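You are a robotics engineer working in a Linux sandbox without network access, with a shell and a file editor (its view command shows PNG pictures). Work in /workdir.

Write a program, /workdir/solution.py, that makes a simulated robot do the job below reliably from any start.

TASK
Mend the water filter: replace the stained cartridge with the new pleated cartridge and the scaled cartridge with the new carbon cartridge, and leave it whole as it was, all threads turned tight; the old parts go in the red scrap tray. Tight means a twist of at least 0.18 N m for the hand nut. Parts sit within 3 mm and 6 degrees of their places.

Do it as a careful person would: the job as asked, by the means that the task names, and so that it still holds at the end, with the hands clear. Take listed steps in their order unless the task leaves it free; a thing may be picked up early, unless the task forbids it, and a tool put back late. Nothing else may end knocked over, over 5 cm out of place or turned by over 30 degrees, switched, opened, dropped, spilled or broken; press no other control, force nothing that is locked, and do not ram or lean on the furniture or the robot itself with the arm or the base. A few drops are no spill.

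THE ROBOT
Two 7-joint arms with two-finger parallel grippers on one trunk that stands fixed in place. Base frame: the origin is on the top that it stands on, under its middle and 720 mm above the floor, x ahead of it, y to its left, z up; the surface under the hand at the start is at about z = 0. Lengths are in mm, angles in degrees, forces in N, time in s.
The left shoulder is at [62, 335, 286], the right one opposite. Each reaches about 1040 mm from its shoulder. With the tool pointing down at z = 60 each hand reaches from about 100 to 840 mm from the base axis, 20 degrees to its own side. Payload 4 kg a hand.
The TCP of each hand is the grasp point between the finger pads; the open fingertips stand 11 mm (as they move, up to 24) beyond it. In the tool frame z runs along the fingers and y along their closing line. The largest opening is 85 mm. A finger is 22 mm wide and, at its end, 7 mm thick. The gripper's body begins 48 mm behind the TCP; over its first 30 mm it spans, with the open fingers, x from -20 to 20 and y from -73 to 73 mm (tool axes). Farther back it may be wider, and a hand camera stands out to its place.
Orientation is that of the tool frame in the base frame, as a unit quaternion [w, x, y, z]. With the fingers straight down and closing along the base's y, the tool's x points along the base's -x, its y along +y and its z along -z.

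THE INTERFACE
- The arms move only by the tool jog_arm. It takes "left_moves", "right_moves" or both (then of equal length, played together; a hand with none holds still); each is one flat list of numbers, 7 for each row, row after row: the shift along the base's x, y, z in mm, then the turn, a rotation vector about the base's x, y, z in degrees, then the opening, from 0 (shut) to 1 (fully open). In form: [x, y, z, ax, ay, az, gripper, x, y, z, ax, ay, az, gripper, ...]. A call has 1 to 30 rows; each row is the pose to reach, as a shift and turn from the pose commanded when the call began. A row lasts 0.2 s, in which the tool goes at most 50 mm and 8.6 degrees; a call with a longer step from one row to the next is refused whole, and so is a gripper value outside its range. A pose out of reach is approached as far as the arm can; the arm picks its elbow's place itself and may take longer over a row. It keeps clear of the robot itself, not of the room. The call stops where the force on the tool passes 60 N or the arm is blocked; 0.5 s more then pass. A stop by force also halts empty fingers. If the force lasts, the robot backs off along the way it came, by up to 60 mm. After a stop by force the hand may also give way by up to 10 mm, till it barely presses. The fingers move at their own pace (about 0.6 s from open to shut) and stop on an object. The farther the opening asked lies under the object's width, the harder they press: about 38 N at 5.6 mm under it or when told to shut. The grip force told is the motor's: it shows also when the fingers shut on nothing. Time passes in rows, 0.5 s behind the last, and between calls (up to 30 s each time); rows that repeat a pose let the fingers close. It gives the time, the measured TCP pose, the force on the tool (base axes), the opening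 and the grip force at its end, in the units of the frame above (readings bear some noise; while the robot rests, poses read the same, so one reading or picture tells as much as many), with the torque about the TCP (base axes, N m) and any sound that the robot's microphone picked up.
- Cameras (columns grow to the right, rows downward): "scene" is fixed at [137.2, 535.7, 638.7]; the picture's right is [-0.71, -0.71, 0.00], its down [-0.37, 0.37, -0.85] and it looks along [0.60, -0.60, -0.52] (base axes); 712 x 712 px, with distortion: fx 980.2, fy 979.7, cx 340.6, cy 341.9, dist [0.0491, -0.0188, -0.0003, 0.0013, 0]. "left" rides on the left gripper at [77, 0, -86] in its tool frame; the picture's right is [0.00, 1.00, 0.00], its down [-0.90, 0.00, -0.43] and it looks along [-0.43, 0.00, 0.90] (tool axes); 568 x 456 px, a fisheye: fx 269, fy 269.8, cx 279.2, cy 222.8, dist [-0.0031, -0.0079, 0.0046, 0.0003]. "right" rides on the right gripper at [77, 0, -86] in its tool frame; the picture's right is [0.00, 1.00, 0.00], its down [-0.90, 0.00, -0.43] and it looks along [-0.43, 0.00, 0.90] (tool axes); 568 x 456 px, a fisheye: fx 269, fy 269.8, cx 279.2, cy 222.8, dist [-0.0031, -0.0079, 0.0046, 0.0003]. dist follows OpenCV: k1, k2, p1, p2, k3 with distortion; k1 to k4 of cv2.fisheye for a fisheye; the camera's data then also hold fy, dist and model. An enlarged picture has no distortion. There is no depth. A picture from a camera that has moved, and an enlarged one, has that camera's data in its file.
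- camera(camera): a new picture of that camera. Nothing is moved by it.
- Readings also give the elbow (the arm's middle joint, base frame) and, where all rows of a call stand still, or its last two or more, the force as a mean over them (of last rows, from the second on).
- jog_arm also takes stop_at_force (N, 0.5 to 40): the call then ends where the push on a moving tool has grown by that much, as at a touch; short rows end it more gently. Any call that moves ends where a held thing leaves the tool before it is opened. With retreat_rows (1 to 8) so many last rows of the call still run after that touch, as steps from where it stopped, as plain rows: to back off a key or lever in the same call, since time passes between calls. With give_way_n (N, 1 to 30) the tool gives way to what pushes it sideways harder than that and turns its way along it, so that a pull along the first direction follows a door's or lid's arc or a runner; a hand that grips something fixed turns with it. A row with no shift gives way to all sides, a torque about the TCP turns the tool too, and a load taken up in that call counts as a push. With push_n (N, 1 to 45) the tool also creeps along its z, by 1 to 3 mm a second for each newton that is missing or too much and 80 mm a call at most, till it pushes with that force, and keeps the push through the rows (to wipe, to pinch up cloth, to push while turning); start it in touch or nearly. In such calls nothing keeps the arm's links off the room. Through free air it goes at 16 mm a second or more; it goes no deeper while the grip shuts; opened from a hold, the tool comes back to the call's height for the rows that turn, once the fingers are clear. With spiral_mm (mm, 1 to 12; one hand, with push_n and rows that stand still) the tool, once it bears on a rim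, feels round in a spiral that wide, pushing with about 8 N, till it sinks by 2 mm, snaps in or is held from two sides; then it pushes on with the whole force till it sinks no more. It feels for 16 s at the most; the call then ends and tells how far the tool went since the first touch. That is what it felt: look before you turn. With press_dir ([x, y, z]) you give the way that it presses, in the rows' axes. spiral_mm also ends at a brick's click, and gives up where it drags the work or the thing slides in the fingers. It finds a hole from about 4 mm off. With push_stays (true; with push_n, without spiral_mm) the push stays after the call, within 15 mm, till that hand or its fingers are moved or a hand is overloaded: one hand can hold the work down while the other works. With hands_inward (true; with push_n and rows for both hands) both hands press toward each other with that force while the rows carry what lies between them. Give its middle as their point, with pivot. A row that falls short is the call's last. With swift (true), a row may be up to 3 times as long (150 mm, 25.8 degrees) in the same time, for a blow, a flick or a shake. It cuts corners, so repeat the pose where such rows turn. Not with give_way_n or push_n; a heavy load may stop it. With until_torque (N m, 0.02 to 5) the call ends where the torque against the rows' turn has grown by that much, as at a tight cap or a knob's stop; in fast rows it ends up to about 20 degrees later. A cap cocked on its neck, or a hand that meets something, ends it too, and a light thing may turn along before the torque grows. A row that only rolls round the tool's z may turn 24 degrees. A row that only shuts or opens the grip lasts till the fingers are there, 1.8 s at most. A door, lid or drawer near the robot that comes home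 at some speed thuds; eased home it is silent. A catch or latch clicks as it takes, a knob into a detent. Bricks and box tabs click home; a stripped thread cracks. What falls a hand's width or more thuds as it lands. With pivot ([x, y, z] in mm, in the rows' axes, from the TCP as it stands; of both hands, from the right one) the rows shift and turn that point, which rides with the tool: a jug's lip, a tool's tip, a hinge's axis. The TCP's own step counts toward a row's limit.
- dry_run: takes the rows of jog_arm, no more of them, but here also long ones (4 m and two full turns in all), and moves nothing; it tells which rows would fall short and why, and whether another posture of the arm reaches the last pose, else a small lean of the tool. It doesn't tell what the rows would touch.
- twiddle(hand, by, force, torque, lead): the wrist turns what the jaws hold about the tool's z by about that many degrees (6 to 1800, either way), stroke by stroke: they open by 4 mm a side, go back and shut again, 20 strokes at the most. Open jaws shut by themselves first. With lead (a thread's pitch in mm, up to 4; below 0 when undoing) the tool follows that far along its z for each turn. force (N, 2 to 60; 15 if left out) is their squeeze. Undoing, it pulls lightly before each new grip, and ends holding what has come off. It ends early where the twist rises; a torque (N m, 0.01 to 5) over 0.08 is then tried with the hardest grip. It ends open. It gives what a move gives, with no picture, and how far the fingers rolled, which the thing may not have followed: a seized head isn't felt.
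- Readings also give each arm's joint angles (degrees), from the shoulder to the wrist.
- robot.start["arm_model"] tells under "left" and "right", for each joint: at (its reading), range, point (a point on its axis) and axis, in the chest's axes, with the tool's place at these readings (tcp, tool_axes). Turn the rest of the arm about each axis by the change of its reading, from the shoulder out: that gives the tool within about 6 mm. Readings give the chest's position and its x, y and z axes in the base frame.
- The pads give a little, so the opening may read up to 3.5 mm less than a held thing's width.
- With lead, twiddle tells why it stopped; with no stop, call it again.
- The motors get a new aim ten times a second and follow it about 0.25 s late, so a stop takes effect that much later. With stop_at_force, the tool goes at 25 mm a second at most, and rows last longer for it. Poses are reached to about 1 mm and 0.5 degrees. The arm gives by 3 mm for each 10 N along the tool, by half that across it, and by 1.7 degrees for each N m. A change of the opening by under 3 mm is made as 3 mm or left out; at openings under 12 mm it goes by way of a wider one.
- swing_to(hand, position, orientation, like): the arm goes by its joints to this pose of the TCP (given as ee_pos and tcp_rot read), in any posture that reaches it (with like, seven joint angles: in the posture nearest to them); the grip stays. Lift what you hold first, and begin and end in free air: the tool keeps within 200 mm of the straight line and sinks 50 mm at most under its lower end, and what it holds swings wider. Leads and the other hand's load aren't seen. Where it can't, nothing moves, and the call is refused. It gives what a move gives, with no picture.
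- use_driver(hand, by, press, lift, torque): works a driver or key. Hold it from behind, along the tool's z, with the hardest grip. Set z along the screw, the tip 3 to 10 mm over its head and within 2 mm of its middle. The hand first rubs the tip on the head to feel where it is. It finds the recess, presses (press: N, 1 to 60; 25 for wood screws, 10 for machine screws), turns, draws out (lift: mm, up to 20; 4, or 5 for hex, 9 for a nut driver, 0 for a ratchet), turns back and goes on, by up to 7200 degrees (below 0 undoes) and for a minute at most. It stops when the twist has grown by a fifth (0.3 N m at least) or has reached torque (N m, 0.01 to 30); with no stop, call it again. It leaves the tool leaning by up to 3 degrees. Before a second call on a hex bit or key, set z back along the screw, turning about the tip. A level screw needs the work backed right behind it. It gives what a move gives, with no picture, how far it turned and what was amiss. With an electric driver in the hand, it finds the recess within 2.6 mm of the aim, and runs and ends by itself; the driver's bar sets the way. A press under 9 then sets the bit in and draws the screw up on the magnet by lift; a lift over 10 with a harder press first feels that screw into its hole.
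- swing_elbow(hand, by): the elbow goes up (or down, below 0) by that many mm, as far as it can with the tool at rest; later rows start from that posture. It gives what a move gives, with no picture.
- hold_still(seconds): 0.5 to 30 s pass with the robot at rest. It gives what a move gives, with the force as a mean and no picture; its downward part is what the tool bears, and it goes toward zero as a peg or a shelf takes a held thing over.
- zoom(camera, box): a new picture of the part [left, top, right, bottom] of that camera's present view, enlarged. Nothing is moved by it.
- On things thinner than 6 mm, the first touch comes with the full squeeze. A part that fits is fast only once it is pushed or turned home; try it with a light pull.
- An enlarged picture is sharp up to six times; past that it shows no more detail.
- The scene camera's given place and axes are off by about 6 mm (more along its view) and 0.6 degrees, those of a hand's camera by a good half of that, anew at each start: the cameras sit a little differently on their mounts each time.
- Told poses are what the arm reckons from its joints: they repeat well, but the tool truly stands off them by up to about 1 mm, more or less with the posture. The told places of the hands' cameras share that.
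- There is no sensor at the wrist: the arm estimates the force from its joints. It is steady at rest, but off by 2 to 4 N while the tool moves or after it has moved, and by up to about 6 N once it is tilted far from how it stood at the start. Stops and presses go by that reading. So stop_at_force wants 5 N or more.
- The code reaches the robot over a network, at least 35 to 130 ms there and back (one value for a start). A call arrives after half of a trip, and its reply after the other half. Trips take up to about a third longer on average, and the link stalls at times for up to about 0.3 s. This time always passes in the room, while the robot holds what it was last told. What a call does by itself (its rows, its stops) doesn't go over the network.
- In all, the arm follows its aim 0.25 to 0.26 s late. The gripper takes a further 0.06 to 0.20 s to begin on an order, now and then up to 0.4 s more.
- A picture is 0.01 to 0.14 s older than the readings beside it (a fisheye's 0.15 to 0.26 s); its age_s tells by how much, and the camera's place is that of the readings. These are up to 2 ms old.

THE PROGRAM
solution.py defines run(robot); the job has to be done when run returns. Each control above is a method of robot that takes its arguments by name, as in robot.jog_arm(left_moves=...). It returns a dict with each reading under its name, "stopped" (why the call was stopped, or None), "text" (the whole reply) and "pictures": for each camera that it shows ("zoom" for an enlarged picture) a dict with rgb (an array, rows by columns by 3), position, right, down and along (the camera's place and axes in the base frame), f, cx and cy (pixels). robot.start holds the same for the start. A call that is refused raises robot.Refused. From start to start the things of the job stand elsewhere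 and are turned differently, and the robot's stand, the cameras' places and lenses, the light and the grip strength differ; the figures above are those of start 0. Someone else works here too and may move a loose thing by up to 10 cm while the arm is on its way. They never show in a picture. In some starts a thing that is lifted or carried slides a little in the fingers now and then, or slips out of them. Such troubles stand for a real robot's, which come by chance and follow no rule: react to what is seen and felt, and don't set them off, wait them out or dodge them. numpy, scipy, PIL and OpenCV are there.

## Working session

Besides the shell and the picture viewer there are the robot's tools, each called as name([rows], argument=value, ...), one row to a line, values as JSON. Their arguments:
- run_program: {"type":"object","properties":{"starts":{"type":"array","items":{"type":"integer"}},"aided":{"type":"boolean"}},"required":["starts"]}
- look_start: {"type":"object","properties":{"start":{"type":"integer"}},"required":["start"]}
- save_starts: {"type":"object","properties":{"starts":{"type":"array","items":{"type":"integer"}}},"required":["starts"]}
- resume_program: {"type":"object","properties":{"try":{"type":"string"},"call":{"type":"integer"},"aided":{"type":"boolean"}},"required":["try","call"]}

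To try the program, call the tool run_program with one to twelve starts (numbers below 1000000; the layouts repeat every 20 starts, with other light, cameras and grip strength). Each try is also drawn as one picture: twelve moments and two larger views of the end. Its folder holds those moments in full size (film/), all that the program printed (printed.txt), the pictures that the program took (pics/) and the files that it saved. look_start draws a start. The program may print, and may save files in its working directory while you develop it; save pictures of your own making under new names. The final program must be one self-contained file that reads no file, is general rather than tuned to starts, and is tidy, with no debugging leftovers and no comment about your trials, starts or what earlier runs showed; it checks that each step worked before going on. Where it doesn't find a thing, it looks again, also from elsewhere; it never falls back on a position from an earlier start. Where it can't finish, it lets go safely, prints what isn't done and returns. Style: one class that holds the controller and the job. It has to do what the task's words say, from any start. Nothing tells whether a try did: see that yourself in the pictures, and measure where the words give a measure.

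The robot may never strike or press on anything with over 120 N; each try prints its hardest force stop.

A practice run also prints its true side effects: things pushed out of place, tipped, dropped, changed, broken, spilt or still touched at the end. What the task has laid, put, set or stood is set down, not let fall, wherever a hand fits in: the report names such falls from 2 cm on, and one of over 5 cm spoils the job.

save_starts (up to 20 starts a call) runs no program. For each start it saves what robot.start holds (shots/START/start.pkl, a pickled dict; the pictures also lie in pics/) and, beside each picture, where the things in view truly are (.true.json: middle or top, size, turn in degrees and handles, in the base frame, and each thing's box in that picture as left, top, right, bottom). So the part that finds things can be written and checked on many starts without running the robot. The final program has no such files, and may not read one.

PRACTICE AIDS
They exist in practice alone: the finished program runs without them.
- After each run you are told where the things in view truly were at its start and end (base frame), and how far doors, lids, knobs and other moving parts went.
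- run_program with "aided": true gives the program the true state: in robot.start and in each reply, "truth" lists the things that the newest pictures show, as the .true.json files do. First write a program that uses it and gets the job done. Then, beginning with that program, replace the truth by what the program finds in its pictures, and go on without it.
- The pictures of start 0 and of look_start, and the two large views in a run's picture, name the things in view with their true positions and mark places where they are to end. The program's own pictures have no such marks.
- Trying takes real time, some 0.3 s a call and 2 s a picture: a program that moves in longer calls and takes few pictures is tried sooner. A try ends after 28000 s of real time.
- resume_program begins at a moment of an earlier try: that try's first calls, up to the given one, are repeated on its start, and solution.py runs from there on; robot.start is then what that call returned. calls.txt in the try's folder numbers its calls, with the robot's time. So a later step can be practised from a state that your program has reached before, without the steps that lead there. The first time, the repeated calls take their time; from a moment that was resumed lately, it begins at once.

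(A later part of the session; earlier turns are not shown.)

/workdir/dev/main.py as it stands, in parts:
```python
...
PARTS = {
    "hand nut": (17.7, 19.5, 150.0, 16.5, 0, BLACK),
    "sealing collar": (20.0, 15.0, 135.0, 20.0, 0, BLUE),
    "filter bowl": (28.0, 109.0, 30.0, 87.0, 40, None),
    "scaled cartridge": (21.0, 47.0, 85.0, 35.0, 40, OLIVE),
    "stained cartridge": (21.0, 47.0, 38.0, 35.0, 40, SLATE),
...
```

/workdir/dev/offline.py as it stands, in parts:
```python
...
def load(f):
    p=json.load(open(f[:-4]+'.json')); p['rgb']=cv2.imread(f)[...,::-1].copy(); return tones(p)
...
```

```bash
cd /workdir && sed -n '/===== hand nut board/,$p' runs/016_start5/log.txt | cut -c1-330 | head -50
```

```text
18 ===== hand nut board
19    jog_arm  t43/34 [287.6  41.5 215.3] h-52 t-0.2 F [0.3, 1.3, -0.3] Mz 0.13 op 51.2 J [ 51  14   0 107   0  59   0]   
20    jog_arm  t45/35 [287.1  41.  290.5] h-52 t-0.1 F [0.1, 0.5, -0.6] Mz 0.06 op 51.2 J [51  9 -1 98  0 73  0]   
21    swing_to  t47/37 [276.2 108.7 290. ] h-82 t0.2 F [-1.3, 0.6, -1.7] Mz -0.03 op 51.2 J [ 44   2  -1 107   0  72  37]   
22    jog_arm {'stop_at_force': 8.0} t51/40 [276.1 107.8 211.4] h-82 t0.0 F [-1.6, 1.8, 0.9] Mz -0.02 op 51.2 J [ 44   7  -2 117   0  56  37]   
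23 MEASURE [55.2 27. ] guess [285.5  38.8] xy [285.73  38.76] r 55.10 sup 0.99 sc 0.95
23 MEASURE [  4.  170.8] guess [285.7  38.8] xy [285.51  38.94] r 4.09 sup 0.86 sc 0.66
23 ROD [285.51  38.94] T[285.0, 40.0] z[8.0, 172.0] tilt0 yaw-90.0
24    jog_arm  t53/42 [285.3  38.6 197. ] h-82 t0.0 F [0.4, 0.1, 0.0] Mz -0.06 op 51.2 J [ 49  15  -4 109   1  56  29]   
25    jog_arm  t54/43 [285.3  38.9 197.3] h-82 t0.2 F [0.6, 0.1, 0.1] Mz -0.06 op 51.2 J [ 49  15  -4 109   1  56  29]   
26    jog_arm {'stop_at_force': 8.0} t56/44 [286.   39.2 166.6] h-82 t0.0 F [-0.6, -0.8, 0.2] Mz 0.13 op 51.2 J [ 49  18  -4 112   2  50  29]   
27    jog_arm  t57/45 [285.1  38.8 166.9] h-82 t0.0 F [-0.2, -0.1, 0.5] Mz 0.06 op 51.2 J [ 49  18  -4 112   2  50  28]   
28    jog_arm  t58/45 [285.5  39.  166.8] h-82 t0.0 F [-1.1, -0.3, -0.9] Mz 0.09 op 51.2 J [ 49  18  -4 112   2  50  28]   
29    jog_arm  t59/50 [285.6  39.  167. ] h-82 t0.0 F [-1.1, -0.3, -0.7] Mz 0.04 op 35.6 J [ 49  18  -4 112   2  50  28]   
30    jog_arm {'push_n': 15} t63/62 [285.8  38.9 166.5] h-32 t0.3 F [-2.5, 4.0, 15.1] Mz 0.27 op 35.2 J [ 57  18   6 113  -2  50 -17]   
31    jog_arm  t64/65 [285.8  39.  166.5] h-32 t0.3 F [-0.4, 1.2, -0.8] Mz 0.26 op 52.0 J [ 57  17   6 113  -2  50 -17]   
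32    jog_arm  t66/66 [285.5  39.  160.1] h-82 t0.0 F [-1.0, -0.2, -0.6] Mz 0.15 op 52.0 J [ 47  19  -6 113   3  49  27]   
33    jog_arm  t67/67 [285.4  39.  167.1] h-82 t0.0 F [-1.6, 0.1, -1.6] Mz 0.01 op 52.0 J [ 47  18  -6 112   2  50  27]   
34    twiddle {'by': -900, 'force': 15, 'lead': -1.25} t134/218 [285.6  39.3 171.7] h-182 t-0.1 F [-0.3, 0.6, 0.2] Mz 0.14 op 52.0 J [ 107   46   92  114  -48   75 -176]  fingers rolled: -800.0 | strokes: 5 
35    jog_arm  t134/219 [285.6  39.3 171.8] h-182 t-0.1 F [-0.4, 0.2, 0.2] Mz 0.14 op 52.0 J [ 107   46   92  114  -48   75 -176]   
36    jog_arm  t136/220 [285.6  41.2 170.7] h-157 t-0.0 F [-0.3, 0.7, -0.4] Mz 0.14 op 52.0 J [  96   81  126  114  -65  117 -175]  left hand out of reach, approached as far as the arm can: row 5 (row 5: joint 6, 7 at its end (1 is at the shoulder); short by 2.0 mm and 8.0 degrees) 
37    jog_arm  t137/221 [285.6  41.1 170.8] h-157 t-0.0 F [-0.5, 0.5, -0.6] Mz 0.14 op 52.0 J [  96   81  126  114  -65  117 -175]   
38    jog_arm  t138/222 [285.6  42.8 190.7] h-157 t-0.0 F [0.7, 0.1, -0.4] Mz 0.05 op 52.0 J [  96   78  127  112  -63  118 -175]  left hand out of reach, approached as far as the arm can: row 1 (row 1: joint 6, 7 at its end (1 is at the shoulder); short by 10.0 mm and 0.0 degrees) 
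39    jog_arm  t139/223 [285.5  42.8 190.6] h-157 t-0.0 F [0.7, 0.3, -0.1] Mz 0.05 op 52.0 J [  96   78  127  112  -63  118 -175]   
40    jog_arm  t140/223 [285.6  43.9 203. ] h-158 t-0.0 F [-1.0, 1.2, -1.2] Mz 0.04 op 52.0 J [  96   76  127  111  -61  118 -175]  left hand out of reach, approached as far as the arm can: row 1 (row 1: joint 6, 7 at its end (1 is at the shoulder); short by 13.0 mm and 0.0 degrees) 
41    jog_arm  t141/224 [285.7  44.  202.8] h-158 t-0.0 F [-1.1, 1.0, -1.0] Mz 0.04 op 52.0 J [  96   76  127  111  -61  118 -175]   
42    jog_arm  t141/225 [285.8  46.4 212.7] h-158 t-0.0 F [-0.7, 1.3, -0.4] Mz 0.24 op 52.0 J [  96   75  128  110  -60  118 -175]  left hand out of reach, approached as far as the arm can: row 1 (row 1: joint 6, 7 at its end (1 is at the shoulder); short by 20.0 mm and 0.0 degrees) 
43    jog_arm  t142/226 [285.7  46.3 212.3] h-158 t-0.0 F [-0.7, 1.3, -0.4] Mz 0.24 op 52.0 J [  96   75  128  110  -60  118 -175]   
44    jog_arm  t143/226 [286.   46.9 221.8] h-158 t-0.0 F [0.3, 0.9, -0.6] Mz 0.03 op 52.0 J [  96   74  128  109  -59  118 -175]  left hand out of reach, approached as far as the arm can: row 1 (row 1: joint 6, 7 at its end (1 is at the shoulder); short by 17.0 mm and 0.0 degrees) 
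44 Traceback (most recent call last):
  File "solution.py", line 801, in run
    try: job.run()
         ~~~~~~~^^
  File "solution.py", line 746, in run
    self.bring(name, goal)
    ~~~~~~~~~~^^^^^^^^^^^^
  File "solution.py", line 797, in bring
    s.say('=====', name, goal); super().bring(name, goal)
                                ~~~~~~~~~~~~~^^^^^^^^^^^^
  File "solution.py", line 732, in bring
    raise RuntimeError(f"the {name} could not be brought to the {goal}")
RuntimeError: the hand nut could not be brought to the board

46 {'new pleated cartridge': {'name': 'new pleated cartridge', 'centre': [293.0, -90.0, 32.0], 'size': [42.0, 42.0, 47.0], 'yaw': -37.0, 'tilt': 0, 'foot_top_z': [8.0, 55.0], 'n': 46}, 'new carbon cartridge': {'name': 'new carbon cartridge', 'centre': [276.0, -264.0, 32.0], 'size': [42.0, 42.0, 47.0], 'yaw': -117.0, 'tilt': 0, '
```

```bash
cd /workdir && sed -n '/===== hand nut rod/,$p' runs/016_start4/log.txt | grep -n -A200 twiddle | cut -c1-260 | head -100; cat runs/016_start4/printed.txt | cut -c1-300
```

```text
42:350    twiddle {'by': 900, 'force': 15, 'lead': 1.25, 'torque': 0.15} t800/1211 [639.1  14.5 170.9] h-199 t-0.5 F [0.5, -0.6, 2.4] Mz 0.09 op 51.7 J [ 20  58 -30  41  26  85 160]  fingers rolled: 890.0 | strokes: 6 
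43-351    jog_arm  t806/1215 [640.5  14.  170.8] h-49 t-0.2 F [1.1, 0.4, 0.5] Mz -0.05 op 52.1 J [27 56 -4 40  3 84 19]   
44-352    jog_arm  t807/1215 [640.   14.8 170.1] h-29 t0.2 F [0.3, 1.3, 1.3] Mz -0.05 op 51.7 J [28 56  0 41  0 83  0]   
45-353    jog_arm  t808/1216 [640.   14.  170.4] h-28 t-0.1 F [0.8, 2.2, 0.7] Mz -0.07 op 51.7 J [28 56  0 40  0 84  0]   
46-354    jog_arm  t809/1217 [640.4  14.3 170.4] h-29 t-0.1 F [-0.6, 0.0, 0.6] Mz -0.01 op 51.7 J [28 56  0 40  1 84  0]   
47:355    twiddle {'by': 900, 'force': 15, 'lead': 1.25, 'torque': 0.15} t873/1315 [639.3  14.8 167.1] h-199 t0.1 F [1.2, -0.2, 1.2] Mz -0.02 op 53.6 J [ 20  59 -31  40  26  86 160]  fingers rolled: 890.0 | strokes: 6 
48-356    jog_arm  t878/1319 [640.2  14.3 166.5] h-49 t-0.1 F [0.8, 1.1, 0.3] Mz 0.01 op 50.5 J [27 56 -4 41  4 83 19]   
49-357    jog_arm  t879/1320 [639.5  14.1 167.8] h-29 t0.2 F [1.2, -0.4, 1.1] Mz -0.11 op 50.5 J [28 56 -1 41  0 83  0]   
50-358    jog_arm  t880/1321 [640.2  14.7 166.5] h-29 t0.2 F [1.7, -0.6, 1.1] Mz 0.01 op 50.5 J [28 56 -1 41  0 83  0]   
51-359    jog_arm  t881/1321 [641.   14.1 167.5] h-28 t-0.3 F [-0.5, 0.8, 1.3] Mz -0.01 op 50.5 J [28 56  0 40  1 84 -1]   
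52-360    jog_arm  t882/1322 [640.2  14.7 167.4] h-29 t0.2 F [1.9, 0.7, 2.8] Mz 0.06 op 50.5 J [28 56 -1 41  0 83  0]   
53:361    twiddle {'by': 900, 'force': 15, 'lead': 1.25, 'torque': 0.15} t924/1397 [639.5  14.7 166.8] h-3 t0.0 F [0.6, 0.6, 1.8] Mz 0.11 op 53.6 J [ 29  55   3  42  -3  82 -24] the twist at the wrist rose to the torque asked for fingers rolled: 389.0 | stroke
54-362    jog_arm  t925/1398 [640.2  14.4 166.3] h-28 t-0.2 F [1.0, -1.0, -0.5] Mz 0.01 op 50.9 J [28 56 -1 41  1 84 -1]   
55-363    jog_arm  t926/1401 [640.2  14.5 166.4] h-28 t-0.2 F [0.9, -1.0, -0.2] Mz -0.01 op 36.1 J [28 56 -1 41  1 84 -1]   
56-364    jog_arm {'push_n': 18} t928/1408 [641.1  13.3 164.6] h-43 t0.6 F [-1.5, 1.5, 17.6] Mz 0.22 op 35.7 J [27 56 -4 42  3 82 13]   
57-365    hold_still {'seconds': 0.5} t929/1413 [641.1  13.2 164.6] h-43 t0.6 F [-1.6, 1.6, 17.4] Mz 0.19 op 35.7 J [27 56 -4 42  3 82 13]   
58-366    jog_arm  t931/1418 [641.1  13.3 164.5] h-43 t0.6 F [0.8, 0.6, 1.7] Mz 0.05 op 51.3 J [27 56 -4 42  3 82 13]   
59-367    hold_still {'seconds': 0.5} t932/1418 [641.1  13.3 164.7] h-43 t0.6 F [1.0, 0.7, 1.7] Mz 0.04 op 51.3 J [27 56 -4 42  3 82 13]   
60-368    jog_arm  t933/1419 [639.6  15.  153.8] h-44 t-0.7 F [0.4, 0.3, 1.0] Mz -0.06 op 51.3 J [27 57 -4 42  3 82 14]   
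61-369    jog_arm  t934/1420 [640.4  14.5 165.6] h-43 t-0.2 F [-0.4, -0.1, 1.3] Mz 0.02 op 51.3 J [27 56 -4 41  3 83 13]   
62-370    jog_arm  t935/1420 [640.2  14.3 167.1] h-43 t0.4 F [0.2, 2.3, 0.0] Mz -0.08 op 51.3 J [27 56 -4 41  3 83 14]   
63-371    jog_arm  t936/1421 [640.1  14.3 166.7] h-43 t-0.0 F [0.3, 1.0, -0.3] Mz 0.03 op 51.3 J [27 56 -4 41  3 83 13]   
64-372    jog_arm  t937/1425 [640.2  14.3 166.7] h-43 t-0.0 F [0.2, 1.0, 0.0] Mz 0.05 op 35.7 J [27 56 -4 41  3 83 13]   
65-373    jog_arm {'push_n': 18} t939/1431 [640.7  13.2 166. ] h-57 t0.3 F [-4.4, 1.5, 18.6] Mz 0.27 op 35.0 J [26 56 -6 41  5 83 27]   
66-374    hold_still {'seconds': 0.5} t940/1435 [640.7  13.2 166. ] h-57 t0.3 F [-4.2, 1.4, 18.3] Mz 0.2 op 35.0 J [26 56 -7 41  5 83 27]   
67-375    jog_arm  t942/1437 [640.7  13.2 165.9] h-57 t0.3 F [0.2, -0.7, 1.0] Mz 0.08 op 52.1 J [26 56 -6 41  5 83 27]   
68-376    hold_still {'seconds': 0.5} t943/1438 [640.7  13.2 166. ] h-57 t0.3 F [0.3, -1.0, 0.9] Mz 0.08 op 52.1 J [26 56 -6 41  5 83 27]   
69-377    jog_arm  t944/1439 [639.9  15.5 152.6] h-58 t-0.2 F [-0.1, 0.8, 1.8] Mz 0.25 op 52.1 J [26 57 -7 42  6 81 27]   
70-378    jog_arm  t945/1439 [639.5  13.9 166.8] h-57 t-0.2 F [0.4, -0.5, 1.0] Mz 0.06 op 52.1 J [26 56 -6 40  5 84 27]   
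71-379    jog_arm  t946/1440 [640.7  14.9 165.4] h-57 t-0.2 F [0.5, -0.1, 1.8] Mz -0.07 op 52.1 J [26 56 -6 40  5 84 27]   
72-380    jog_arm  t947/1441 [640.6  13.7 167.2] h-57 t0.2 F [0.4, -0.2, 0.5] Mz 0.13 op 52.1 J [27 56 -6 41  6 82 27]   
73-381    jog_arm  t948/1445 [640.5  13.7 167.1] h-57 t0.2 F [0.3, 0.2, 0.6] Mz 0.19 op 35.0 J [27 56 -6 41  6 83 27]   
74-382    jog_arm {'push_n': 18} t950/1452 [640.5  13.  166.6] h-72 t0.6 F [-6.2, 2.9, 16.9] Mz 0.3 op 35.0 J [26 56 -9 42  8 82 40]   
75-383    hold_still {'seconds': 0.5} t952/1457 [640.5  12.9 166.6] h-72 t0.6 F [-6.1, 2.9, 16.9] Mz 0.22 op 35.0 J [26 56 -9 42  8 82 40]   
76-384    jog_arm  t953/1461 [640.5  12.9 166.7] h-72 t0.6 F [-0.2, 0.7, 1.2] Mz 0.09 op 52.1 J [26 56 -9 42  8 82 40]   
77-385    hold_still {'seconds': 0.5} t954/1462 [640.5  12.9 166.6] h-72 t0.6 F [-0.3, 0.7, 1.3] Mz 0.09 op 52.1 J [26 56 -9 42  8 82 40]   
78-386    jog_arm  t955/1463 [640.6  15.5 153.4] h-72 t-0.4 F [1.5, 0.5, 2.5] Mz 0.09 op 52.1 J [26 57 -9 42  8 82 40]   
79-387    jog_arm  t956/1463 [640.6  14.3 166.8] h-73 t0.0 F [2.1, -0.8, 0.5] Mz -0.02 op 52.1 J [26 57 -9 40  8 84 41]   
80-388    jog_arm  t957/1464 [639.9  14.1 166.2] h-72 t-0.3 F [1.5, 0.6, 1.4] Mz -0.05 op 52.1 J [26 56 -9 41  8 83 40]   
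81-389    jog_arm  t958/1465 [640.   14.1 166.2] h-72 t0.4 F [1.0, 0.6, 1.9] Mz 0.03 op 52.1 J [25 56 -9 41  8 83 41]   
82-390    jog_arm  t959/1469 [640.3  14.2 166.4] h-72 t0.5 F [0.9, 0.2, 1.7] Mz 0.11 op 35.0 J [25 56 -9 41  8 83 41]   
83-391    jog_arm {'push_n': 18} t961/1476 [640.2  13.6 165.5] h-87 t0.7 F [-4.4, 2.4, 17.9] Mz 0.35 op 35.3 J [ 24  56 -12  42  10  82  54]   
84-392    hold_still {'seconds': 0.5} t962/1479 [640.2  13.6 165.5] h-87 t0.7 F [-4.2, 2.4, 17.8] Mz 0.26 op 35.3 J [ 24  56 -12  42  10  82  54]   
85-393    jog_arm  t964/1481 [640.2  13.7 165.4] h-87 t0.7 F [1.1, -0.2, 1.9] Mz 0.07 op 51.3 J [ 24  56 -12  42  10  82  54]   
86-394    hold_still {'seconds': 0.5} t965/1482 [640.2  13.7 165.5] h-87 t0.7 F [1.0, -0.1, 2.0] Mz 0.07 op 51.3 J [ 24  56 -12  42  10  82  54]   
87-395    jog_arm  t966/1483 [640.2  14.7 153.7] h-87 t-0.2 F [0.4, -0.5, 3.1] Mz 0.09 op 51.3 J [ 25  57 -12  42  10  82  54]   
88-396    jog_arm  t967/1483 [640.3  14.2 165.9] h-87 t-0.2 F [1.2, 0.6, 1.3] Mz 0.21 op 51.3 J [ 25  56 -12  41  10  83  54]   
89-397    jog_arm  t968/1484 [640.3  14.8 167. ] h-87 t0.2 F [1.7, -0.1, 0.6] Mz 0.04 op 51.3 J [ 25  56 -12  41  10  84  54]   
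90-398    jog_arm  t969/1485 [640.3  14.6 167.1] h-87 t-0.3 F [1.2, 1.1, 0.8] Mz -0.05 op 51.3 J [ 25  57 -12  40  10  84  54]   
91-399    jog_arm  t970/1489 [640.1  14.7 167.2] h-87 t-0.3 F [1.1, 1.0, 0.5] Mz -0.07 op 35.3 J [ 25  57 -12  40  10  84  54]   
92-400    jog_arm {'push_n': 18} t972/1496 [640.1  13.4 164.7] h-101 t-0.1 F [-4.8, 2.2, 17.4] Mz 0.37 op 36.1 J [ 24  57 -14  41  12  83  68]   
93-401    hold_still {'seconds': 0.5} t973/1502 [640.1  13.4 164.7] h-101 t-0.1 F [-4.5, 2.3, 17.3] Mz 0.36 op 36.1 J [ 24  57 -14  41  12  83  68]   
94-402    jog_arm  t975/1510 [640.   13.4 164.6] h-101 t-0.2 F [1.4, 0.1, 1.8] Mz 0.18 op 51.7 J [ 24  57 -14  41  12  83  68]   
95-403    hold_still {'seconds': 0.5} t976/1510 [640.   13.4 164.7] h-101 t-0.2 F [1.3, 0.0, 1.6] Mz 0.18 op 51.7 J [ 24  57 -14  41  12  83  68]   
96-404    jog_arm  t977/1511 [640.3  14.9 154.3] h-102 t0.1 F [1.9, 0.4, 1.8] Mz 0.04 op 51.7 J [ 24  57 -15  42  12  82  68]   
97-405    jog_arm  t978/1512 [640.2  14.  166.4] h-102 t0.1 F [-0.2, 1.0, 0.9] Mz 0.04 op 51.7 J [ 24  57 -15  40  12  84  68]   
98-406    jog_arm  t979/1513 [641.1  15.  166.7] h-101 t0.1 F [0.5, 1.1, 2.2] Mz -0.01 op 51.7 J [ 24  57 -14  40  12  84  68]   
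99-407    jog_arm  t980/1513 [639.8  14.1 166.5] h-101 t-0.3 F [-0.5, 0.7, 1.7] Mz 0.01 op 51.7 J [ 24  57 -14  41  12  83  67]   
100-408    jog_arm  t982/1517 [640.1  14.  166.7] h-101 t-0.3 F [0.3, 1.0, 1.9] Mz 0.0 op 36.1 J [ 24  57 -14  41  12  84  68]   
101-409    jog_arm {'push_n': 18} t984/1526 [639.4  12.4 164.5] h-116 t-0.2 F [-2.8, 1.9, 17.9] Mz 0.44 op 35.0 J [ 23  57 -17  41  14  83  81]   
102-410    hold_still {'seconds': 0.5} t985/1534 [639.6  12.4 164.5] h-116 t-0.2 F [-2.8, 2.1, 17.3] Mz 0.41 op 35.0 J [ 23  57 -17  41  14  83  81]   
103-411    jog_arm  t986/1539 [639.5  12.4 164.5] h-116 t-0.2 F [2.1, 0.6, 2.1] Mz 0.17 op 52.1 J [ 24  57 -17  42  14  83  81]   
104-412    hold_still {'seconds': 0.5} t987/1540 [639.5  12.4 164.7] h-116 t-0.2 F [2.0, 0.6, 2.1] Mz 0.17 op 52.1 J [ 24  57 -17  42  14  83  81]   
105-413    jog_arm  t988/1541 [641.   16.  154.1] h-116 t0.1 F [0.9, 1.1, 0.4] Mz 0.0 op 52.1 J [ 23  58 -17  42  14  82  82]   
106-414    jog_arm  t989/1542 [640.6  14.6 166.4] h-116 t-0.2 F [1.5, 0.6, 0.9] Mz 0.2 op 52.1 J [ 23  57 -17  40  15  84  82]   
107-415    jog_arm  t990/1543 [639.6  13.7 166. ] h-116 t-0.3 F [1.5, 0.7, 0.8] Mz 0.2 op 52.1 J [ 23  57 -17  41  14  84  81]   
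108-416    jog_arm  t991/1544 [640.8  14.2 166.3] h-116 t0.3 F [-0.7, 0.3, 0.3] Mz 0.09 op 52.1 J [ 23  57 -17  40  14  84  82]   
109-417    jog_arm  t992/1547 [640.5  14.3 166.4] h-116 t0.3 F [-1.3, 1.9, 1.0] Mz 0.15 op 35.0 J [ 23  57 -17  40  14  84  82]   
110-418    jog_arm {'push_n': 18} t994/1555 [640.   13.4 164.6] h-130 t0.1 F [-5.4, 2.8, 16.2] Mz 0.37 op 35.7 J [ 22  57 -20  41  16  83  95]   
111-419    hold_still {'seconds': 0.5} t995/1559 [640.   13.4 164.6] h-130 t0.1 F [-4.9, 2.6, 15.9] Mz 0.27 op 35.7 J [ 22  57 -20  41  16  83  95]   
112-420    jog_arm  t997/1566 [639.9  13.5 164.6] h-130 t0.1 F [1.0, 0.7, 0.3] Mz 0.05 op 51.7 J [ 22  57 -20  41  16  83  95]   
113-421    hold_still {'seconds': 0.5} t998/1567 [639.9  13.4 164.7] h-130 t0.1 F [1.0, 0.8, 0.4] Mz 0.05 op 51.7 J [ 22  57 -20  41  16  83  95]   
114-422    jog_arm  t999/1567 [641.5  15.3 154.3] h-131 t0.0 F [0.4, 1.7, 2.9] Mz 0.03 op 51.7 J [ 22  58 -20  41  17  83  96]   
115-423    jog_arm  t1000/1568 [640.3  14.5 165.8] h-131 t0.0 F [0.4, 0.0, 0.9] Mz -0.01 op 51.7 J [ 23  58 -20  40  17  84  96]   
116-424    jog_arm  t1001/1569 [639.3  13.8 167. ] h-130 t0.1 F [0.0, 1.5, 1.2] Mz -0.13 op 51.7 J [ 22  57 -20  41  16  83  95]   
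117-425    jog_arm  t1002/1569 [640.7  14.7 165.7] h-130 t0.0 F [0.5, 1.6, 0.7] Mz 0.02 op 51.7 J [ 23  58 -20  40  16  84  95]   
118-426    jog_arm  t1004/1573 [641.   14.6 166.2] h-130 t0.0 F [0.8, 2.3, 0.0] Mz 0.07 op 35.7 J [ 23  58 -20  40  16  85  95]   
119-427    jog_arm {'push_n': 18} t1006/1582 [640.4  14.3 164.5] h-144 t-0.3 F [-5.9, 3.0, 17.6] Mz 0.41 op 35.3 J [ 22  58 -22  41  19  84 108]   
120-428    hold_still {'seconds': 0.5} t1007/1588 [640.5  14.3 164.5] h-144 t-0.3 F [-5.5, 2.7, 17.5] Mz 0.37 op 35.3 J [ 22  58 -22  41  19  84 108]   
121-429    jog_arm  t1008/1593 [640.4  14.3 164.4] h-144 t-0.4 F [0.4, 0.5, 2.0] Mz 0.15 op 51.3 J [ 22  58 -22  41  19  84 108]   
122-430    hold_still {'seconds': 0.5} t1010/1594 [640.5  14.3 164.6] h-144 t-0.4 F [0.3, 0.7, 2.1] Mz 0.15 op 51.3 J [ 22  58 -22  41  19  84 108]   
123-431    jog_arm  t1010/1594 [640.2  14.9 154.3] h-145 t0.3 F [1.6, 0.7, 0.2] Mz 0.09 op 51.3 J [ 22  58 -22  41  19  83 109]   
124-432    jog_arm  t1011/1595 [640.3  13.7 166.4] h-144 t0.1 F [0.8, 0.5, 1.6] Mz -0.03 op 51.3 J [ 22  58 -22  40  18  84 108]   
125-433    jog_arm  t1012/1596 [640.5  15.6 166.4] h-144 t0.1 F [0.3, 0.6, 0.7] Mz 0.12 op 51.3 J [ 22  58 -22  41  18  84 108]   
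126-434    jog_arm  t1013/1596 [640.7  14.  166.3] h-144 t0.1 F [1.0, 0.1, 1.4] Mz 0.15 op 51.3 J [ 22  58 -22  39  19  85 109]   
127-435    jog_arm  t1015/1600 [640.6  14.1 166.4] h-144 t0.1 F [1.0, 0.4, 1.5] Mz 0.16 op 35.3 J [ 22  58 -22  39  19  85 109]   
128-436    jog_arm {'push_n': 18} t1017/1609 [641.7  14.7 164.5] h-158 t-0.4 F [-3.8, 3.4, 16.9] Mz 0.55 op 35.7 J [ 21  58 -24  41  21  84 122]   
129-437    hold_still {'seconds': 0.5} t1018/1614 [641.8  14.7 164.5] h-159 t-0.6 F [-3.4, 3.3, 16.3] Mz 0.4 op 35.7 J [ 21  58 -24  41  21  84 122]   
130-438    jog_arm  t1019/1619 [641.7  14.8 164.4] h-159 t-0.6 F [0.8, 0.0, 1.7] Mz 0.16 op 51.7 J [ 21  58 -24  41  21  84 122]   
131-439    hold_still {'seconds': 0.5} t1020/1620 [641.8  14.8 164.6] h-159 t-0.6 F [0.8, 0.0, 1.7] Mz 0.17 op 51.7 J [ 21  58 -24  41  21  84 122]   
132-440    jog_arm  t1021/1621 [638.6  12.9 155. ] h-159 t0.5 F [0.6, -0.6, 2.3] Mz 0.05 op 51.7 J [ 21  59 -24  41  21  84 122]   
133-441    jog_arm  t1022/1622 [640.5  14.3 165.7] h-159 t-0.1 F [-0.1, 1.1, 1.7] Mz 0.01 op 51.7 J [ 21  58 -24  40  21  84 122]   
134-442    jog_arm  t1023/1622 [640.5  13.9 166.8] h-159 t-0.1 F [-0.6, 2.4, 1.6] Mz -0.06 op 51.7 J [ 21  58 -24  40  21  85 122]   
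135-443    jog_arm  t1024/1623 [640.   14.9 166.8] h-159 t-0.1 F [1.0, 0.8, 2.8] Mz -0.08 op 51.7 J [ 21  58 -24  41  21  84 122]   
136-444    jog_arm  t1026/1626 [640.   14.2 166.5] h-159 t0.3 F [0.6, -0.8, 0.5] Mz 0.03 op 35.7 J [ 21  58 -25  40  20  85 122]   
137-445    jog_arm {'push_n': 18} t1028/1633 [642.4  14.4 164.5] h-173 t-0.5 F [-0.6, -0.4, 16.4] Mz 0.35 op 35.7 J [ 20  58 -27  41  23  84 136]   
138-446    hold_still {'seconds': 0.5} t1029/1638 [642.4  14.4 164.5] h-173 t-0.5 F [-0.6, -0.2, 16.5] Mz 0.29 op 35.7 J [ 20  58 -27  41  23  84 136]   
139-447    jog_arm  t1030/1642 [642.3  14.5 164.3] h-173 t-0.5 F [0.0, -0.6, 1.6] Mz 0.13 op 51.7 J [ 20  58 -27  41  23  84 136]   
140-448    hold_still {'seconds': 0.5} t1031/1642 [642.3  14.5 164.6] h-173 t-0.5 F [0.0, -0.7, 1.7] Mz 0.13 op 51.7 J [ 20  58 -27  41  23  84 136]   
141-449    jog_arm  t1032/1643 [637.4  14.7 153.3] h-174 t0.4 F [0.6, 0.3, 1.4] Mz 0.17 op 51.7 J [ 20  59 -27  42  23  84 136]   
lens [ 2.16 -1.73 -9.72 -0.55 -0.81 -0.07] [640.56  14.71]
twist 0.15
twist 0.12
twist 0.13
twist 0.19
twist 0.18
twist 0.24
twist 0.22
twist 0.22
twist 0.23
twist 0.16
EXC 452 RuntimeError('the hand nut does not get tight')
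calls 454 clock 1035.3 real 1646
```

```bash
cd /workdir && awk '$1>=200 && $1<=220' runs/016_start6/log.txt | cut -c1-420; cat runs/016_start6/printed.txt | cut -c1-600
```

```text
200 MEASURE [55.2 27. ] guess [640.1  15.2] xy [639.58  15.59] r 55.48 sup 0.98 sc 0.95
200 MEASURE [  4.  170.8] guess [639.6  15.6] xy [639.91  15.46] r 4.05 sup 1.00 sc 0.65
200 ROD [639.91  15.46] T[640.0, 15.0] z[8.0, 172.0] tilt0 yaw-180.0
200 ===== new carbon cartridge rod
201    jog_arm  t505/847 [640.3  14.4 211.6] h32 t40.3 F [0.3, 0.4, -1.0] Mz -0.01 op 58.5 J [ 47  45   3  69  43  64 -96]   
202    jog_arm  t507/848 [640.3  14.4 289.8] h32 t40.3 F [-0.9, 1.1, -1.2] Mz -0.22 op 58.5 J [ 47  42   2  61  40  72 -88]   
203    swing_to  t518/857 [403.4 -22.  290.2] h-136 t39.9 F [1.0, 0.8, -2.1] Mz -0.26 op 58.5 J [ 21  34  -3  75 -35  88 118]   
204    jog_arm {'stop_at_force': 8.0} t526/865 [404.  -21.7  94.6] h-136 t39.9 F [0.2, -0.2, 1.4] Mz -0.19 op 58.5 J [ 21  49  -4  88 -37  66 134]   
205 MEASURE [21.  54.3] guess [403.5 -22. ] xy [403.65 -19.49] r 21.23 sup 1.00 sc 0.95
205 PART new carbon cartridge board base 8.0 hand [404.  -21.7  94.6] T[403.0, -20.0] z[8.0, 55.0] tilt0 yaw164.0
206    jog_arm  t527/867 [403.5 -19.3  80.2] h-136 t39.9 F [0.9, -1.7, 0.2] Mz -0.19 op 58.5 J [ 20  50  -4  89 -38  64 136]   
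207    jog_arm {'stop_at_force': 8.0} t530/869 [403.4 -19.8  42.8] h-136 t40.4 F [1.6, -1.2, 1.2] Mz -0.09 op 58.5 J [ 20  54  -5  88 -38  61 138]   
208    jog_arm  t530/870 [403.8 -19.7  43.2] h-136 t39.7 F [1.8, -1.8, 1.0] Mz -0.32 op 58.5 J [ 20  54  -5  88 -37  61 138]   
209    jog_arm  t531/871 [403.8 -19.7  43.3] h-136 t39.8 F [2.8, -1.7, 1.4] Mz -0.35 op 58.5 J [ 20  54  -5  89 -38  60 138]   
210    jog_arm  t533/873 [404.  -19.6  43.4] h-136 t39.9 F [2.6, -1.6, 2.1] Mz -0.34 op 42.2 J [ 20  54  -5  89 -38  60 138]   
211 MEASURE [21.  54.7] guess [404.  -19.6] xy [404.16 -20.13] r 21.25 sup 0.78 sc 0.92
211 PART new carbon cartridge hand base 8.4 hand [404.  -19.6  43.4] T[404.0, -21.0] z[8.0, 55.0] tilt0 yaw165.0
212    jog_arm  t535/878 [403.8 -19.2 222.5] h-136 t40.1 F [0.6, 1.2, -2.4] Mz -0.18 op 42.2 J [ 20  38  -4  81 -35  80 124]   T[403.0, -20.0] z[187.0, 234.0] tilt1 yaw165.0
213 MEASURE [ 21.  233.8] guess [403.8 -19.2] xy [403.92 -19.57] r 21.17 sup 0.80 sc 0.91
213 PART new carbon cartridge hand base 187.5 hand [403.8 -19.2 222.5] T[403.0, -20.0] z[187.0, 234.0] tilt1 yaw165.0
214    jog_arm  t537/880 [503.5  16.2 220.2] h-115 t39.9 F [-0.9, 0.2, 1.4] Mz -0.11 op 0.0 J [ 15  40   2  78 -41  77 117] stopped in row 5 (left hand): the held thing left the tool; the commanded pose is now the measured o heard: thud T[466.0, 3.0] z[8.0, 55.0] tilt0 yaw-162.0
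214 Traceback (most recent call last):
216 {'new pleated cartridge': {'name': 'new pleated cartridge', 'centre': [641.0, 14.0, 62.0], 'size': [42.0, 42.0, 47.0], 'yaw': 175.0, 'tilt': 0, 'foot_top_z': [38.0, 85.0], 'n': 216}, 'new carbon cartridge': {'name': 'new carbon cartridge', 'centre': [466.0, 3.0, 32.0], 'size': [42.0, 42.0, 47.0], 'yaw': -162.0, 'tilt': 0, 'foot_top_z': [8.0, 55.0], 'n': 216}, 'filter bowl': {'name': 'filter bowl', 'centre': [556.
lens [-1.23  0.56 -1.39 -0.22  0.01 -0.1 ] [640.09  15.18]
new carbon cartridge: the new carbon cartridge has left the fingers
EXC 214 RuntimeError('lost')
calls 216 clock 536.9 real 881
```

```bash
cd /workdir && for s in 0 2 8 4; do echo == $s; grep ROD runs/016_start$s/log.txt | sed -n '1p;$p' | cut -c1-120; grep twist runs/016_start$s/printed.txt | tr '\n' ' '; echo; done; tail -1 runs/016_start4/log.txt | tr '}' '\n' | cut -c1-220; grep -n "hand nut" runs/016_start4/log.txt | grep PART | cut -c1-160; ls dev tmp | tr '\n' ' '
```

```text
== 0
9 ROD [645.15  10.98] T[640.0, 15.0] z[8.0, 172.0] tilt0 yaw-180.0
431 ROD [641.8   16.19] T[641.0, 16.0] z[8.0, 172.0] tilt0 yaw177.0
twist 0.13 twist 0.22 twist 0.26 twist 0.19 twist 0.42 
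== 2
9 ROD [640.67  13.35] T[640.0, 15.0] z[8.0, 172.0] tilt0 yaw-180.0
438 ROD [637.69  13.38] T[639.0, 13.0] z[8.0, 172.0] tilt0 yaw173.0
twist 0.05 twist 0.11 twist 0.07 twist 0.09 twist 0.18 twist 0.21 twist 0.21 twist 0.22 twist 0.30 
== 8
9 ROD [640.02  15.57] T[640.0, 15.0] z[8.0, 172.0] tilt0 yaw-180.0
417 ROD [642.23  14.96] T[641.0, 15.0] z[8.0, 172.0] tilt0 yaw179.0
twist -0.05 twist 0.05 twist 0.06 twist 0.11 twist 0.15 twist 0.25 twist 0.38 
== 4
9 ROD [637.51  15.86] T[640.0, 15.0] z[8.0, 172.0] tilt0 yaw-180.0
338 ROD [640.27  14.33] T[640.0, 15.0] z[8.0, 172.0] tilt0 yaw179.0
twist 0.15 twist 0.12 twist 0.13 twist 0.19 twist 0.18 twist 0.24 twist 0.22 twist 0.22 twist 0.23 twist 0.16 
454 {'new pleated cartridge': {'name': 'new pleated cartridge', 'centre': [642.0, 14.0, 62.0], 'size': [42.0, 42.0, 47.0], 'yaw': 171.0, 'tilt': 0, 'foot_top_z': [38.0, 85.0], 'n': 454
, 'new carbon cartridge': {'name': 'new carbon cartridge', 'centre': [641.0, 14.0, 109.0], 'size': [42.0, 42.0, 47.0], 'yaw': 161.0, 'tilt': 0, 'foot_top_z': [85.0, 132.0], 'n': 454
, 'filter bowl': {'name': 'filter bowl', 'centre': [641.0, 14.0, 84.0], 'size': [56.0, 55.0, 109.0], 'yaw': 176.0, 'tilt': 0, 'foot_top_z': [30.0, 139.0], 'n': 454
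, 'sealing collar': {'name': 'sealing collar', 'centre': [642.0, 14.0, 142.0], 'size': [40.0, 40.0, 15.0], 'yaw': -169.0, 'tilt': 0, 'foot_top_z': [135.0, 150.0], 'n': 454
, 'hand nut': {'name': 'hand nut', 'centre': [641.0, 14.0, 160.0], 'size': [36.0, 36.0, 20.0], 'yaw': 14.0, 'tilt': 0, 'foot_top_z': [150.0, 169.0], 'n': 454
, 'stained cartridge': {'name': 'stained cartridge', 'centre': [799.0, 11.0, 36.0], 'size': [42.0, 42.0, 47.0], 'yaw': -145.0, 'tilt': 0, 'foot_top_z': [12.0, 59.0], 'n': 454
, 'scaled cartridge': {'name': 'scaled cartridge', 'centre': [855.0, 10.0, 36.0], 'size': [42.0, 42.0, 47.0], 'yaw': 155.0, 'tilt': 0, 'foot_top_z': [12.0, 59.0], 'n': 454
, 'water filter foot': {'name': 'water filter foot', 'centre': [641.0, 14.0, 90.0], 'size': [156.0, 112.0, 164.0], 'yaw': 177.0, 'tilt': 0, 'foot_top_z': [8.0, 172.0], 'n': 454
, 'blue work board': {'name': 'blue work board', 'centre': [640.0, -35.0, 4.0], 'size': [700.0, 360.0, 8.0], 'yaw': 180.0, 'tilt': 0, 'foot_top_z': [0.0, 8.0], 'n': 454
, 'red scrap tray': {'name': 'red scrap tray', 'centre': [830.0, 15.0, 23.0], 'size': [130.0, 100.0, 30.0], 'yaw': 180.0, 'tilt': 0, 'foot_top_z': [8.0, 38.0], 'n': 454
, 'water filter leaflet': {'name': 'water filter leaflet', 'centre': [640.0, -327.0, 133.0], 'size': [420.0, 193.0, 265.0], 'yaw': 180.0, 'tilt': 0, 'foot_top_z': [0.0, 265.0], 'n': 454
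, 'purple towel': {'name': 'purple towel', 'centre': [1190.0, 41.0, 13.0], 'corners': [[1102.0, 175.0, 3.0], [1019.0, -26.0, 7.0], [1282.0, -92.0, 3.0], [1358.0, 139.0, 5.0]], 'top_z': 43.0, 'own_corners': [[1019.0, -26.


70:56 PART hand nut hand base 161.3 hand [639.3  14.8 177.8] T[640.0, 15.0] z[162.0, 182.0] tilt0 yaw-155.0
73:58 PART hand nut hand base 188.6 hand [639.9  14.6 205.1] T[640.0, 15.0] z[190.0, 209.0] tilt0 yaw-155.0
77:62 PART hand nut hand base 15.5 hand [481.1 -68.5  32. ] T[481.0, -69.0] z[16.0, 36.0] tilt0 yaw65.0
80:64 PART hand nut hand base 7.0 hand [481.5 -69.   23.5] T[482.0, -69.0] z[8.0, 28.0] tilt0 yaw65.0
85:68 PART hand nut board base 8.0 hand [411.3 -70.6  67.3] T[482.0, -69.0] z[8.0, 28.0] tilt0 yaw65.0
414:323 PART hand nut board base 8.0 hand [431.9 -21.1  67.7] T[482.0, -69.0] z[8.0, 28.0] tilt0 yaw65.0
426:334 PART hand nut hand base 7.5 hand [482.7 -69.6  24. ] T[482.0, -69.0] z[8.0, 28.0] tilt1 yaw63.0
429:336 PART hand nut hand base 189.0 hand [483.  -69.  205.5] T[482.0, -69.0] z[189.0, 210.0] tilt1 yaw63.0
435:339 PART hand nut hand base 183.6 hand [577.2  48.4 200.1] T[576.0, 49.0] z[184.0, 204.0] tilt1 yaw77.0
441:344 PART hand nut hand base 177.5 hand [639.7  13.9 194. ] T[639.0, 15.0] z[178.0, 198.0] tilt1 yaw77.0
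447:349 PART hand nut hand base 157.0 hand [640.7  14.  173.5] T[640.0, 14.0] z[157.0, 177.0] tilt0 yaw77.0
dev: base.py base2.py build.sh exp1.py exp2.py exp3.py kin.py main.py mont.py offline.py wrap.py  tmp: a.png col.py m0.png m1.png m10.png m2.png m3.png t.py t_ik.py t_plan.py t_vis.py 
```

```bash
cd /workdir && python3 - <<'E'
import sys,pickle,glob; sys.path.insert(0,'dev')
from offline import *
for s in (0,1,2,4,6,8):
    L=pickle.load(open(f'runs/016_start{s}/log.pkl','rb'))
    print('start',s)
    for r in L:
        if r['held']:
            t=r['T'].get(r['held']); p=r['pose'][0]; g=PARTS[r['held']]
            if r['rings'][0][0] in (55.2,4.0): continue
            res=r['result']
            print('  %3d %-12s hand-true %s dz %.1f tilt %s | meas-hand %s meas-true %s sup %.2f'%(r['n'],r['held'][:12],(p[:2]-t['centre'][:2]).round(1), p[2]-g[3]-t['foot_top_z'][0],t['tilt'],res and (res['xy']-p[:2]).round(1),res and (res['xy']-t['centre'][:2]).round(1),res['support'] if res else 0)) if (not res or t['tilt']>1 or abs(p[2]-g[3]-t['foot_top_z'][0])>1.5 or np.abs(p[:2]-t['centre'][:2]).max()>1.8 or np.abs(res['xy']-p[:2]).max()>1.2) else None
E
```

```text
start 0
   59 hand nut     hand-true [-0.1  0.2] dz -1.1 tilt 0 | meas-hand [ 1.7 -0.3] meas-true [ 1.5 -0.1] sup 0.72
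   61 hand nut     hand-true [-0.5  0.7] dz -0.8 tilt 0 | meas-hand [ 1.8 -0.5] meas-true [1.3 0.2] sup 0.78
   85 sealing coll hand-true [-0.2  0.3] dz 0.5 tilt 0 | meas-hand [ 5.3 -1.1] meas-true [ 5.2 -0.8] sup 0.43
  112 filter bowl  hand-true [2.2 0.2] dz 0.2 tilt 0 | meas-hand [-5.  -0.4] meas-true [-2.8 -0.3] sup 0.49
  114 filter bowl  hand-true [1.9 0.9] dz 0.1 tilt 0 | meas-hand [-4.7 -0.7] meas-true [-2.8  0.1] sup 0.39
  118 filter bowl  hand-true [2.6 0.4] dz 0.6 tilt 1 | meas-hand [0.2 0.6] meas-true [2.8 1. ] sup 0.75
  122 filter bowl  hand-true [ 2.3 -0.1] dz 0.2 tilt 0 | meas-hand [-0.3  0.3] meas-true [2.  0.3] sup 0.68
  169 stained cart hand-true [-0.3  0.1] dz 0.2 tilt 0 | meas-hand None meas-true None sup 0.00
  197 new pleated  hand-true [2.  0.3] dz 0.7 tilt 0 | meas-hand [-0.5 -0.3] meas-true [1.5 0.1] sup 0.79
  202 new pleated  hand-true [2.2 0.6] dz 0.5 tilt 0 | meas-hand [-0.5 -0.2] meas-true [1.6 0.4] sup 0.80
  205 new pleated  hand-true [2.4 0.9] dz 0.7 tilt 0 | meas-hand [-0.4 -0.5] meas-true [2.  0.3] sup 0.82
  211 new pleated  hand-true [2.  1.2] dz 0.6 tilt 0 | meas-hand [ 7.  -1.5] meas-true [ 8.9 -0.3] sup 0.59
  267 filter bowl  hand-true [1.5 0.1] dz -0.4 tilt 0 | meas-hand [-4.8  0.4] meas-true [-3.3  0.5] sup 0.46
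  270 filter bowl  hand-true [0.9 0.4] dz 0.2 tilt 1 | meas-hand None meas-true None sup 0.00
  272 filter bowl  hand-true [ 1.5 -0.2] dz -0.2 tilt 0 | meas-hand [-1.5 -0.6] meas-true [-0.  -0.8] sup 0.48
  278 filter bowl  hand-true [1.2 0.7] dz -0.1 tilt 0 | meas-hand [-4.3 -0.1] meas-true [-3.1  0.6] sup 0.43
  352 hand nut     hand-true [-0.   0.5] dz -0.2 tilt 1 | meas-hand None meas-true None sup 0.00
  354 hand nut     hand-true [-0.1  0.3] dz 0.0 tilt 1 | meas-hand None meas-true None sup 0.00
start 1
   84 sealing coll hand-true [-0.5  0.6] dz -0.3 tilt 0 | meas-hand [ 0.7 -1.6] meas-true [ 0.2 -1. ] sup 0.73
   86 sealing coll hand-true [-0.6 -0.2] dz -0.7 tilt 0 | meas-hand [ 0.7 -1.3] meas-true [ 0.1 -1.5] sup 0.78
  112 filter bowl  hand-true [1.3 1.1] dz 1.1 tilt 0 | meas-hand [-2.9 -1.6] meas-true [-1.7 -0.5] sup 0.54
  114 filter bowl  hand-true [1.1 0.4] dz 1.3 tilt 0 | meas-hand [-3.6 -2.3] meas-true [-2.5 -1.8] sup 0.47
  118 filter bowl  hand-true [1.  0.8] dz 1.2 tilt 1 | meas-hand [-2.8 -0.6] meas-true [-1.8  0.2] sup 0.53
  122 filter bowl  hand-true [ 1.1 -0.2] dz 1.1 tilt 0 | meas-hand [-2.7 -0.8] meas-true [-1.6 -1. ] sup 0.48
  141 scaled cartr hand-true [2.  0.3] dz 0.7 tilt 0 | meas-hand [-0.8 -0.6] meas-true [ 1.3 -0.3] sup 0.73
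  145 scaled cartr hand-true [ 2.1 -0.4] dz 0.7 tilt 0 | meas-hand [-0.8 -0.6] meas-true [ 1.3 -1. ] sup 0.76
  167 stained cart hand-true [-0.  -1.1] dz 0.3 tilt 0 | meas-hand [2.5 1.7] meas-true [2.5 0.6] sup 0.84
  208 new pleated  hand-true [ 0.4 -0.1] dz -0.0 tilt 0 | meas-hand [ 7.6 -1.7] meas-true [ 8.  -1.7] sup 0.55
  223 new carbon c hand-true [-1.  -1.9] dz 0.2 tilt 0 | meas-hand [ 0.3 -0.3] meas-true [-0.7 -2.2] sup 0.81
  228 new carbon c hand-true [-0.4 -2.1] dz 0.1 tilt 0 | meas-hand [-0.4 -0.3] meas-true [-0.9 -2.5] sup 0.90
  233 new carbon c hand-true [-0.2 -1.9] dz -0.2 tilt 0 | meas-hand [-0.2 -0.1] meas-true [-0.4 -2. ] sup 0.91
  257 filter bowl  hand-true [0.8 0.1] dz 0.2 tilt 0 | meas-hand [ 0.1 -2.8] meas-true [ 0.9 -2.7] sup 0.46
  259 filter bowl  hand-true [ 0.5 -0.2] dz 0.5 tilt 0 | meas-hand [-3.4 -1.2] meas-true [-2.9 -1.4] sup 0.49
  262 filter bowl  hand-true [1.1 0.8] dz -0.6 tilt 0 | meas-hand [3.6 2.1] meas-true [4.8 2.9] sup 0.43
  267 filter bowl  hand-true [0.5 0. ] dz -0.4 tilt 0 | meas-hand [-2.8 -2. ] meas-true [-2.3 -2. ] sup 0.47
  275 filter bowl  hand-true [0.7 0.8] dz -0.2 tilt 0 | meas-hand [-2.8 -2.1] meas-true [-2.1 -1.3] sup 0.51
  294 sealing coll hand-true [-0.1  0.4] dz 1.1 tilt 2 | meas-hand [ 0.5 -1.4] meas-true [ 0.3 -1. ] sup 0.63
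  296 sealing coll hand-true [-0.4  0.1] dz 0.7 tilt 2 | meas-hand [ 0.6 -1.5] meas-true [ 0.3 -1.5] sup 0.70
  299 sealing coll hand-true [-0.2  0.5] dz 0.2 tilt 2 | meas-hand [ 0.6 -1.5] meas-true [ 0.4 -0.9] sup 0.78
  301 sealing coll hand-true [-0.4  0. ] dz 0.0 tilt 2 | meas-hand [ 0.2 -1. ] meas-true [-0.2 -1. ] sup 0.74
start 2
   77 sealing coll hand-true [-2.1 -0.4] dz 0.8 tilt 0 | meas-hand [ 4.6 -2.2] meas-true [ 2.5 -2.7] sup 0.53
  107 filter bowl  hand-true [-0.8 -0.5] dz -0.3 tilt 0 | meas-hand [-1.3  1. ] meas-true [-2.1  0.6] sup 0.62
  109 filter bowl  hand-true [-1.5  0. ] dz -0.2 tilt 0 | meas-hand [-4.5 -0.8] meas-true [-6.1 -0.7] sup 0.47
  137 scaled cartr hand-true [-1.2 -0.6] dz -0.7 tilt 0 | meas-hand [0.7 1.3] meas-true [-0.5  0.6] sup 0.76
  197 new pleated  hand-true [-0.6 -1.7] dz -0.4 tilt 0 | meas-hand [-0.2  1.5] meas-true [-0.8 -0.2] sup 0.86
  201 new pleated  hand-true [ 0.3 -1.4] dz -0.1 tilt 0 | meas-hand [-0.3  1.5] meas-true [-0.1  0. ] sup 0.74
  254 filter bowl  hand-true [-1.5  0.5] dz -0.7 tilt 0 | meas-hand [2.6 4. ] meas-true [1.1 4.5] sup 0.51
  258 filter bowl  hand-true [-1.3 -0.4] dz -0.6 tilt 1 | meas-hand None meas-true None sup 0.00
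  266 filter bowl  hand-true [-1.4  0. ] dz -0.4 tilt 1 | meas-hand [1.  3.8] meas-true [-0.4  3.8] sup 0.41
start 4
   56 hand nut     hand-true [-0.7 -0.2] dz -0.7 tilt 0 | meas-hand [ 1.7 -1.8] meas-true [ 1. -2.] sup 0.78
   58 hand nut     hand-true [-0.1 -0.4] dz -1.4 tilt 0 | meas-hand [ 1.3 -1.5] meas-true [ 1.2 -2. ] sup 0.80
  113 filter bowl  hand-true [0.8 1.1] dz -0.0 tilt 0 | meas-hand [-0.7 -1.3] meas-true [ 0.1 -0.3] sup 0.78
  115 filter bowl  hand-true [0.4 0.6] dz 0.2 tilt 0 | meas-hand [-2.3 -1.7] meas-true [-1.8 -1.2] sup 0.46
  211 new pleated  hand-true [-0.6  0.9] dz -0.3 tilt 0 | meas-hand [ 1.5 -1.3] meas-true [ 1.  -0.4] sup 0.76
  264 filter bowl  hand-true [1.5 0.7] dz 0.5 tilt 0 | meas-hand [3.9 1.7] meas-true [5.4 2.4] sup 0.45
  269 filter bowl  hand-true [0.6 1.1] dz 0.7 tilt 0 | meas-hand [-2.7 -2. ] meas-true [-2.1 -0.9] sup 0.47
  281 filter bowl  hand-true [-0.5  0.3] dz 1.3 tilt 2 | meas-hand [-0.  -1.3] meas-true [-0.5 -1. ] sup 0.71
  334 hand nut     hand-true [ 0.7 -0.6] dz -0.5 tilt 1 | meas-hand None meas-true None sup 0.00
  336 hand nut     hand-true [1. 0.] dz 0.0 tilt 1 | meas-hand None meas-true None sup 0.00
  339 hand nut     hand-true [ 1.2 -0.6] dz -0.4 tilt 1 | meas-hand None meas-true None sup 0.00
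start 6
   79 sealing coll hand-true [ 0.7 -0.3] dz -0.6 tilt 0 | meas-hand [-1.6  1.5] meas-true [-0.9  1.2] sup 0.81
   81 sealing coll hand-true [0.5 0.3] dz -0.2 tilt 0 | meas-hand [-2.   1.2] meas-true [-1.5  1.5] sup 0.81
   85 sealing coll hand-true [0.3 0.1] dz -0.1 tilt 0 | meas-hand [-1.4  1.3] meas-true [-1.1  1.4] sup 0.75
  106 filter bowl  hand-true [-0.6 -0.3] dz 0.4 tilt 0 | meas-hand [ 3.8 -2.1] meas-true [ 3.3 -2.4] sup 0.40
  161 stained cart hand-true [-0.7  0.5] dz -0.2 tilt 0 | meas-hand [1.3 0.1] meas-true [0.5 0.6] sup 0.76
start 8
   54 hand nut     hand-true [-0.4 -0.8] dz 0.1 tilt 0 | meas-hand [ 1.6 -0.1] meas-true [ 1.2 -0.9] sup 0.80
   56 hand nut     hand-true [-0.1 -0.1] dz -0.5 tilt 0 | meas-hand [ 1.5 -0. ] meas-true [ 1.3 -0.1] sup 0.67
   60 hand nut     hand-true [ 0.1 -0. ] dz 0.0 tilt 1 | meas-hand [1.6 0.3] meas-true [1.7 0.3] sup 0.81
   64 hand nut     hand-true [ 0.4 -0. ] dz 0.0 tilt 0 | meas-hand [1.4 0.4] meas-true [1.8 0.4] sup 0.78
  107 filter bowl  hand-true [1.  0.2] dz 0.3 tilt 0 | meas-hand [-2.  -0.9] meas-true [-0.9 -0.7] sup 0.75
  109 filter bowl  hand-true [0.9 0.5] dz 0.8 tilt 0 | meas-hand [-2.3 -1. ] meas-true [-1.4 -0.5] sup 0.51
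  231 new carbon c hand-true [-0.2  0.3] dz 1.1 tilt 0 | meas-hand [ 1.3 -1.1] meas-true [ 1.1 -0.8] sup 0.89
  260 filter bowl  hand-true [ 1.2 -0.3] dz 0.5 tilt 0 | meas-hand None meas-true None sup 0.00
  265 filter bowl  hand-true [1.2 0.2] dz -0.0 tilt 0 | meas-hand [4.  3.5] meas-true [5.2 3.8] sup 0.41
  271 filter bowl  hand-true [ 1.  -0.2] dz -0.0 tilt 0 | meas-hand [-2.4 -0.3] meas-true [-1.4 -0.5] sup 0.76
  325 hand nut     hand-true [ 2.1 -0.6] dz 0.5 tilt 1 | meas-hand [0.1 0. ] meas-true [ 2.2 -0.6] sup 0.82
  327 hand nut     hand-true [ 1.9 -0.6] dz 0.9 tilt 0 | meas-hand [0.7 0.2] meas-true [ 2.6 -0.3] sup 0.78
```

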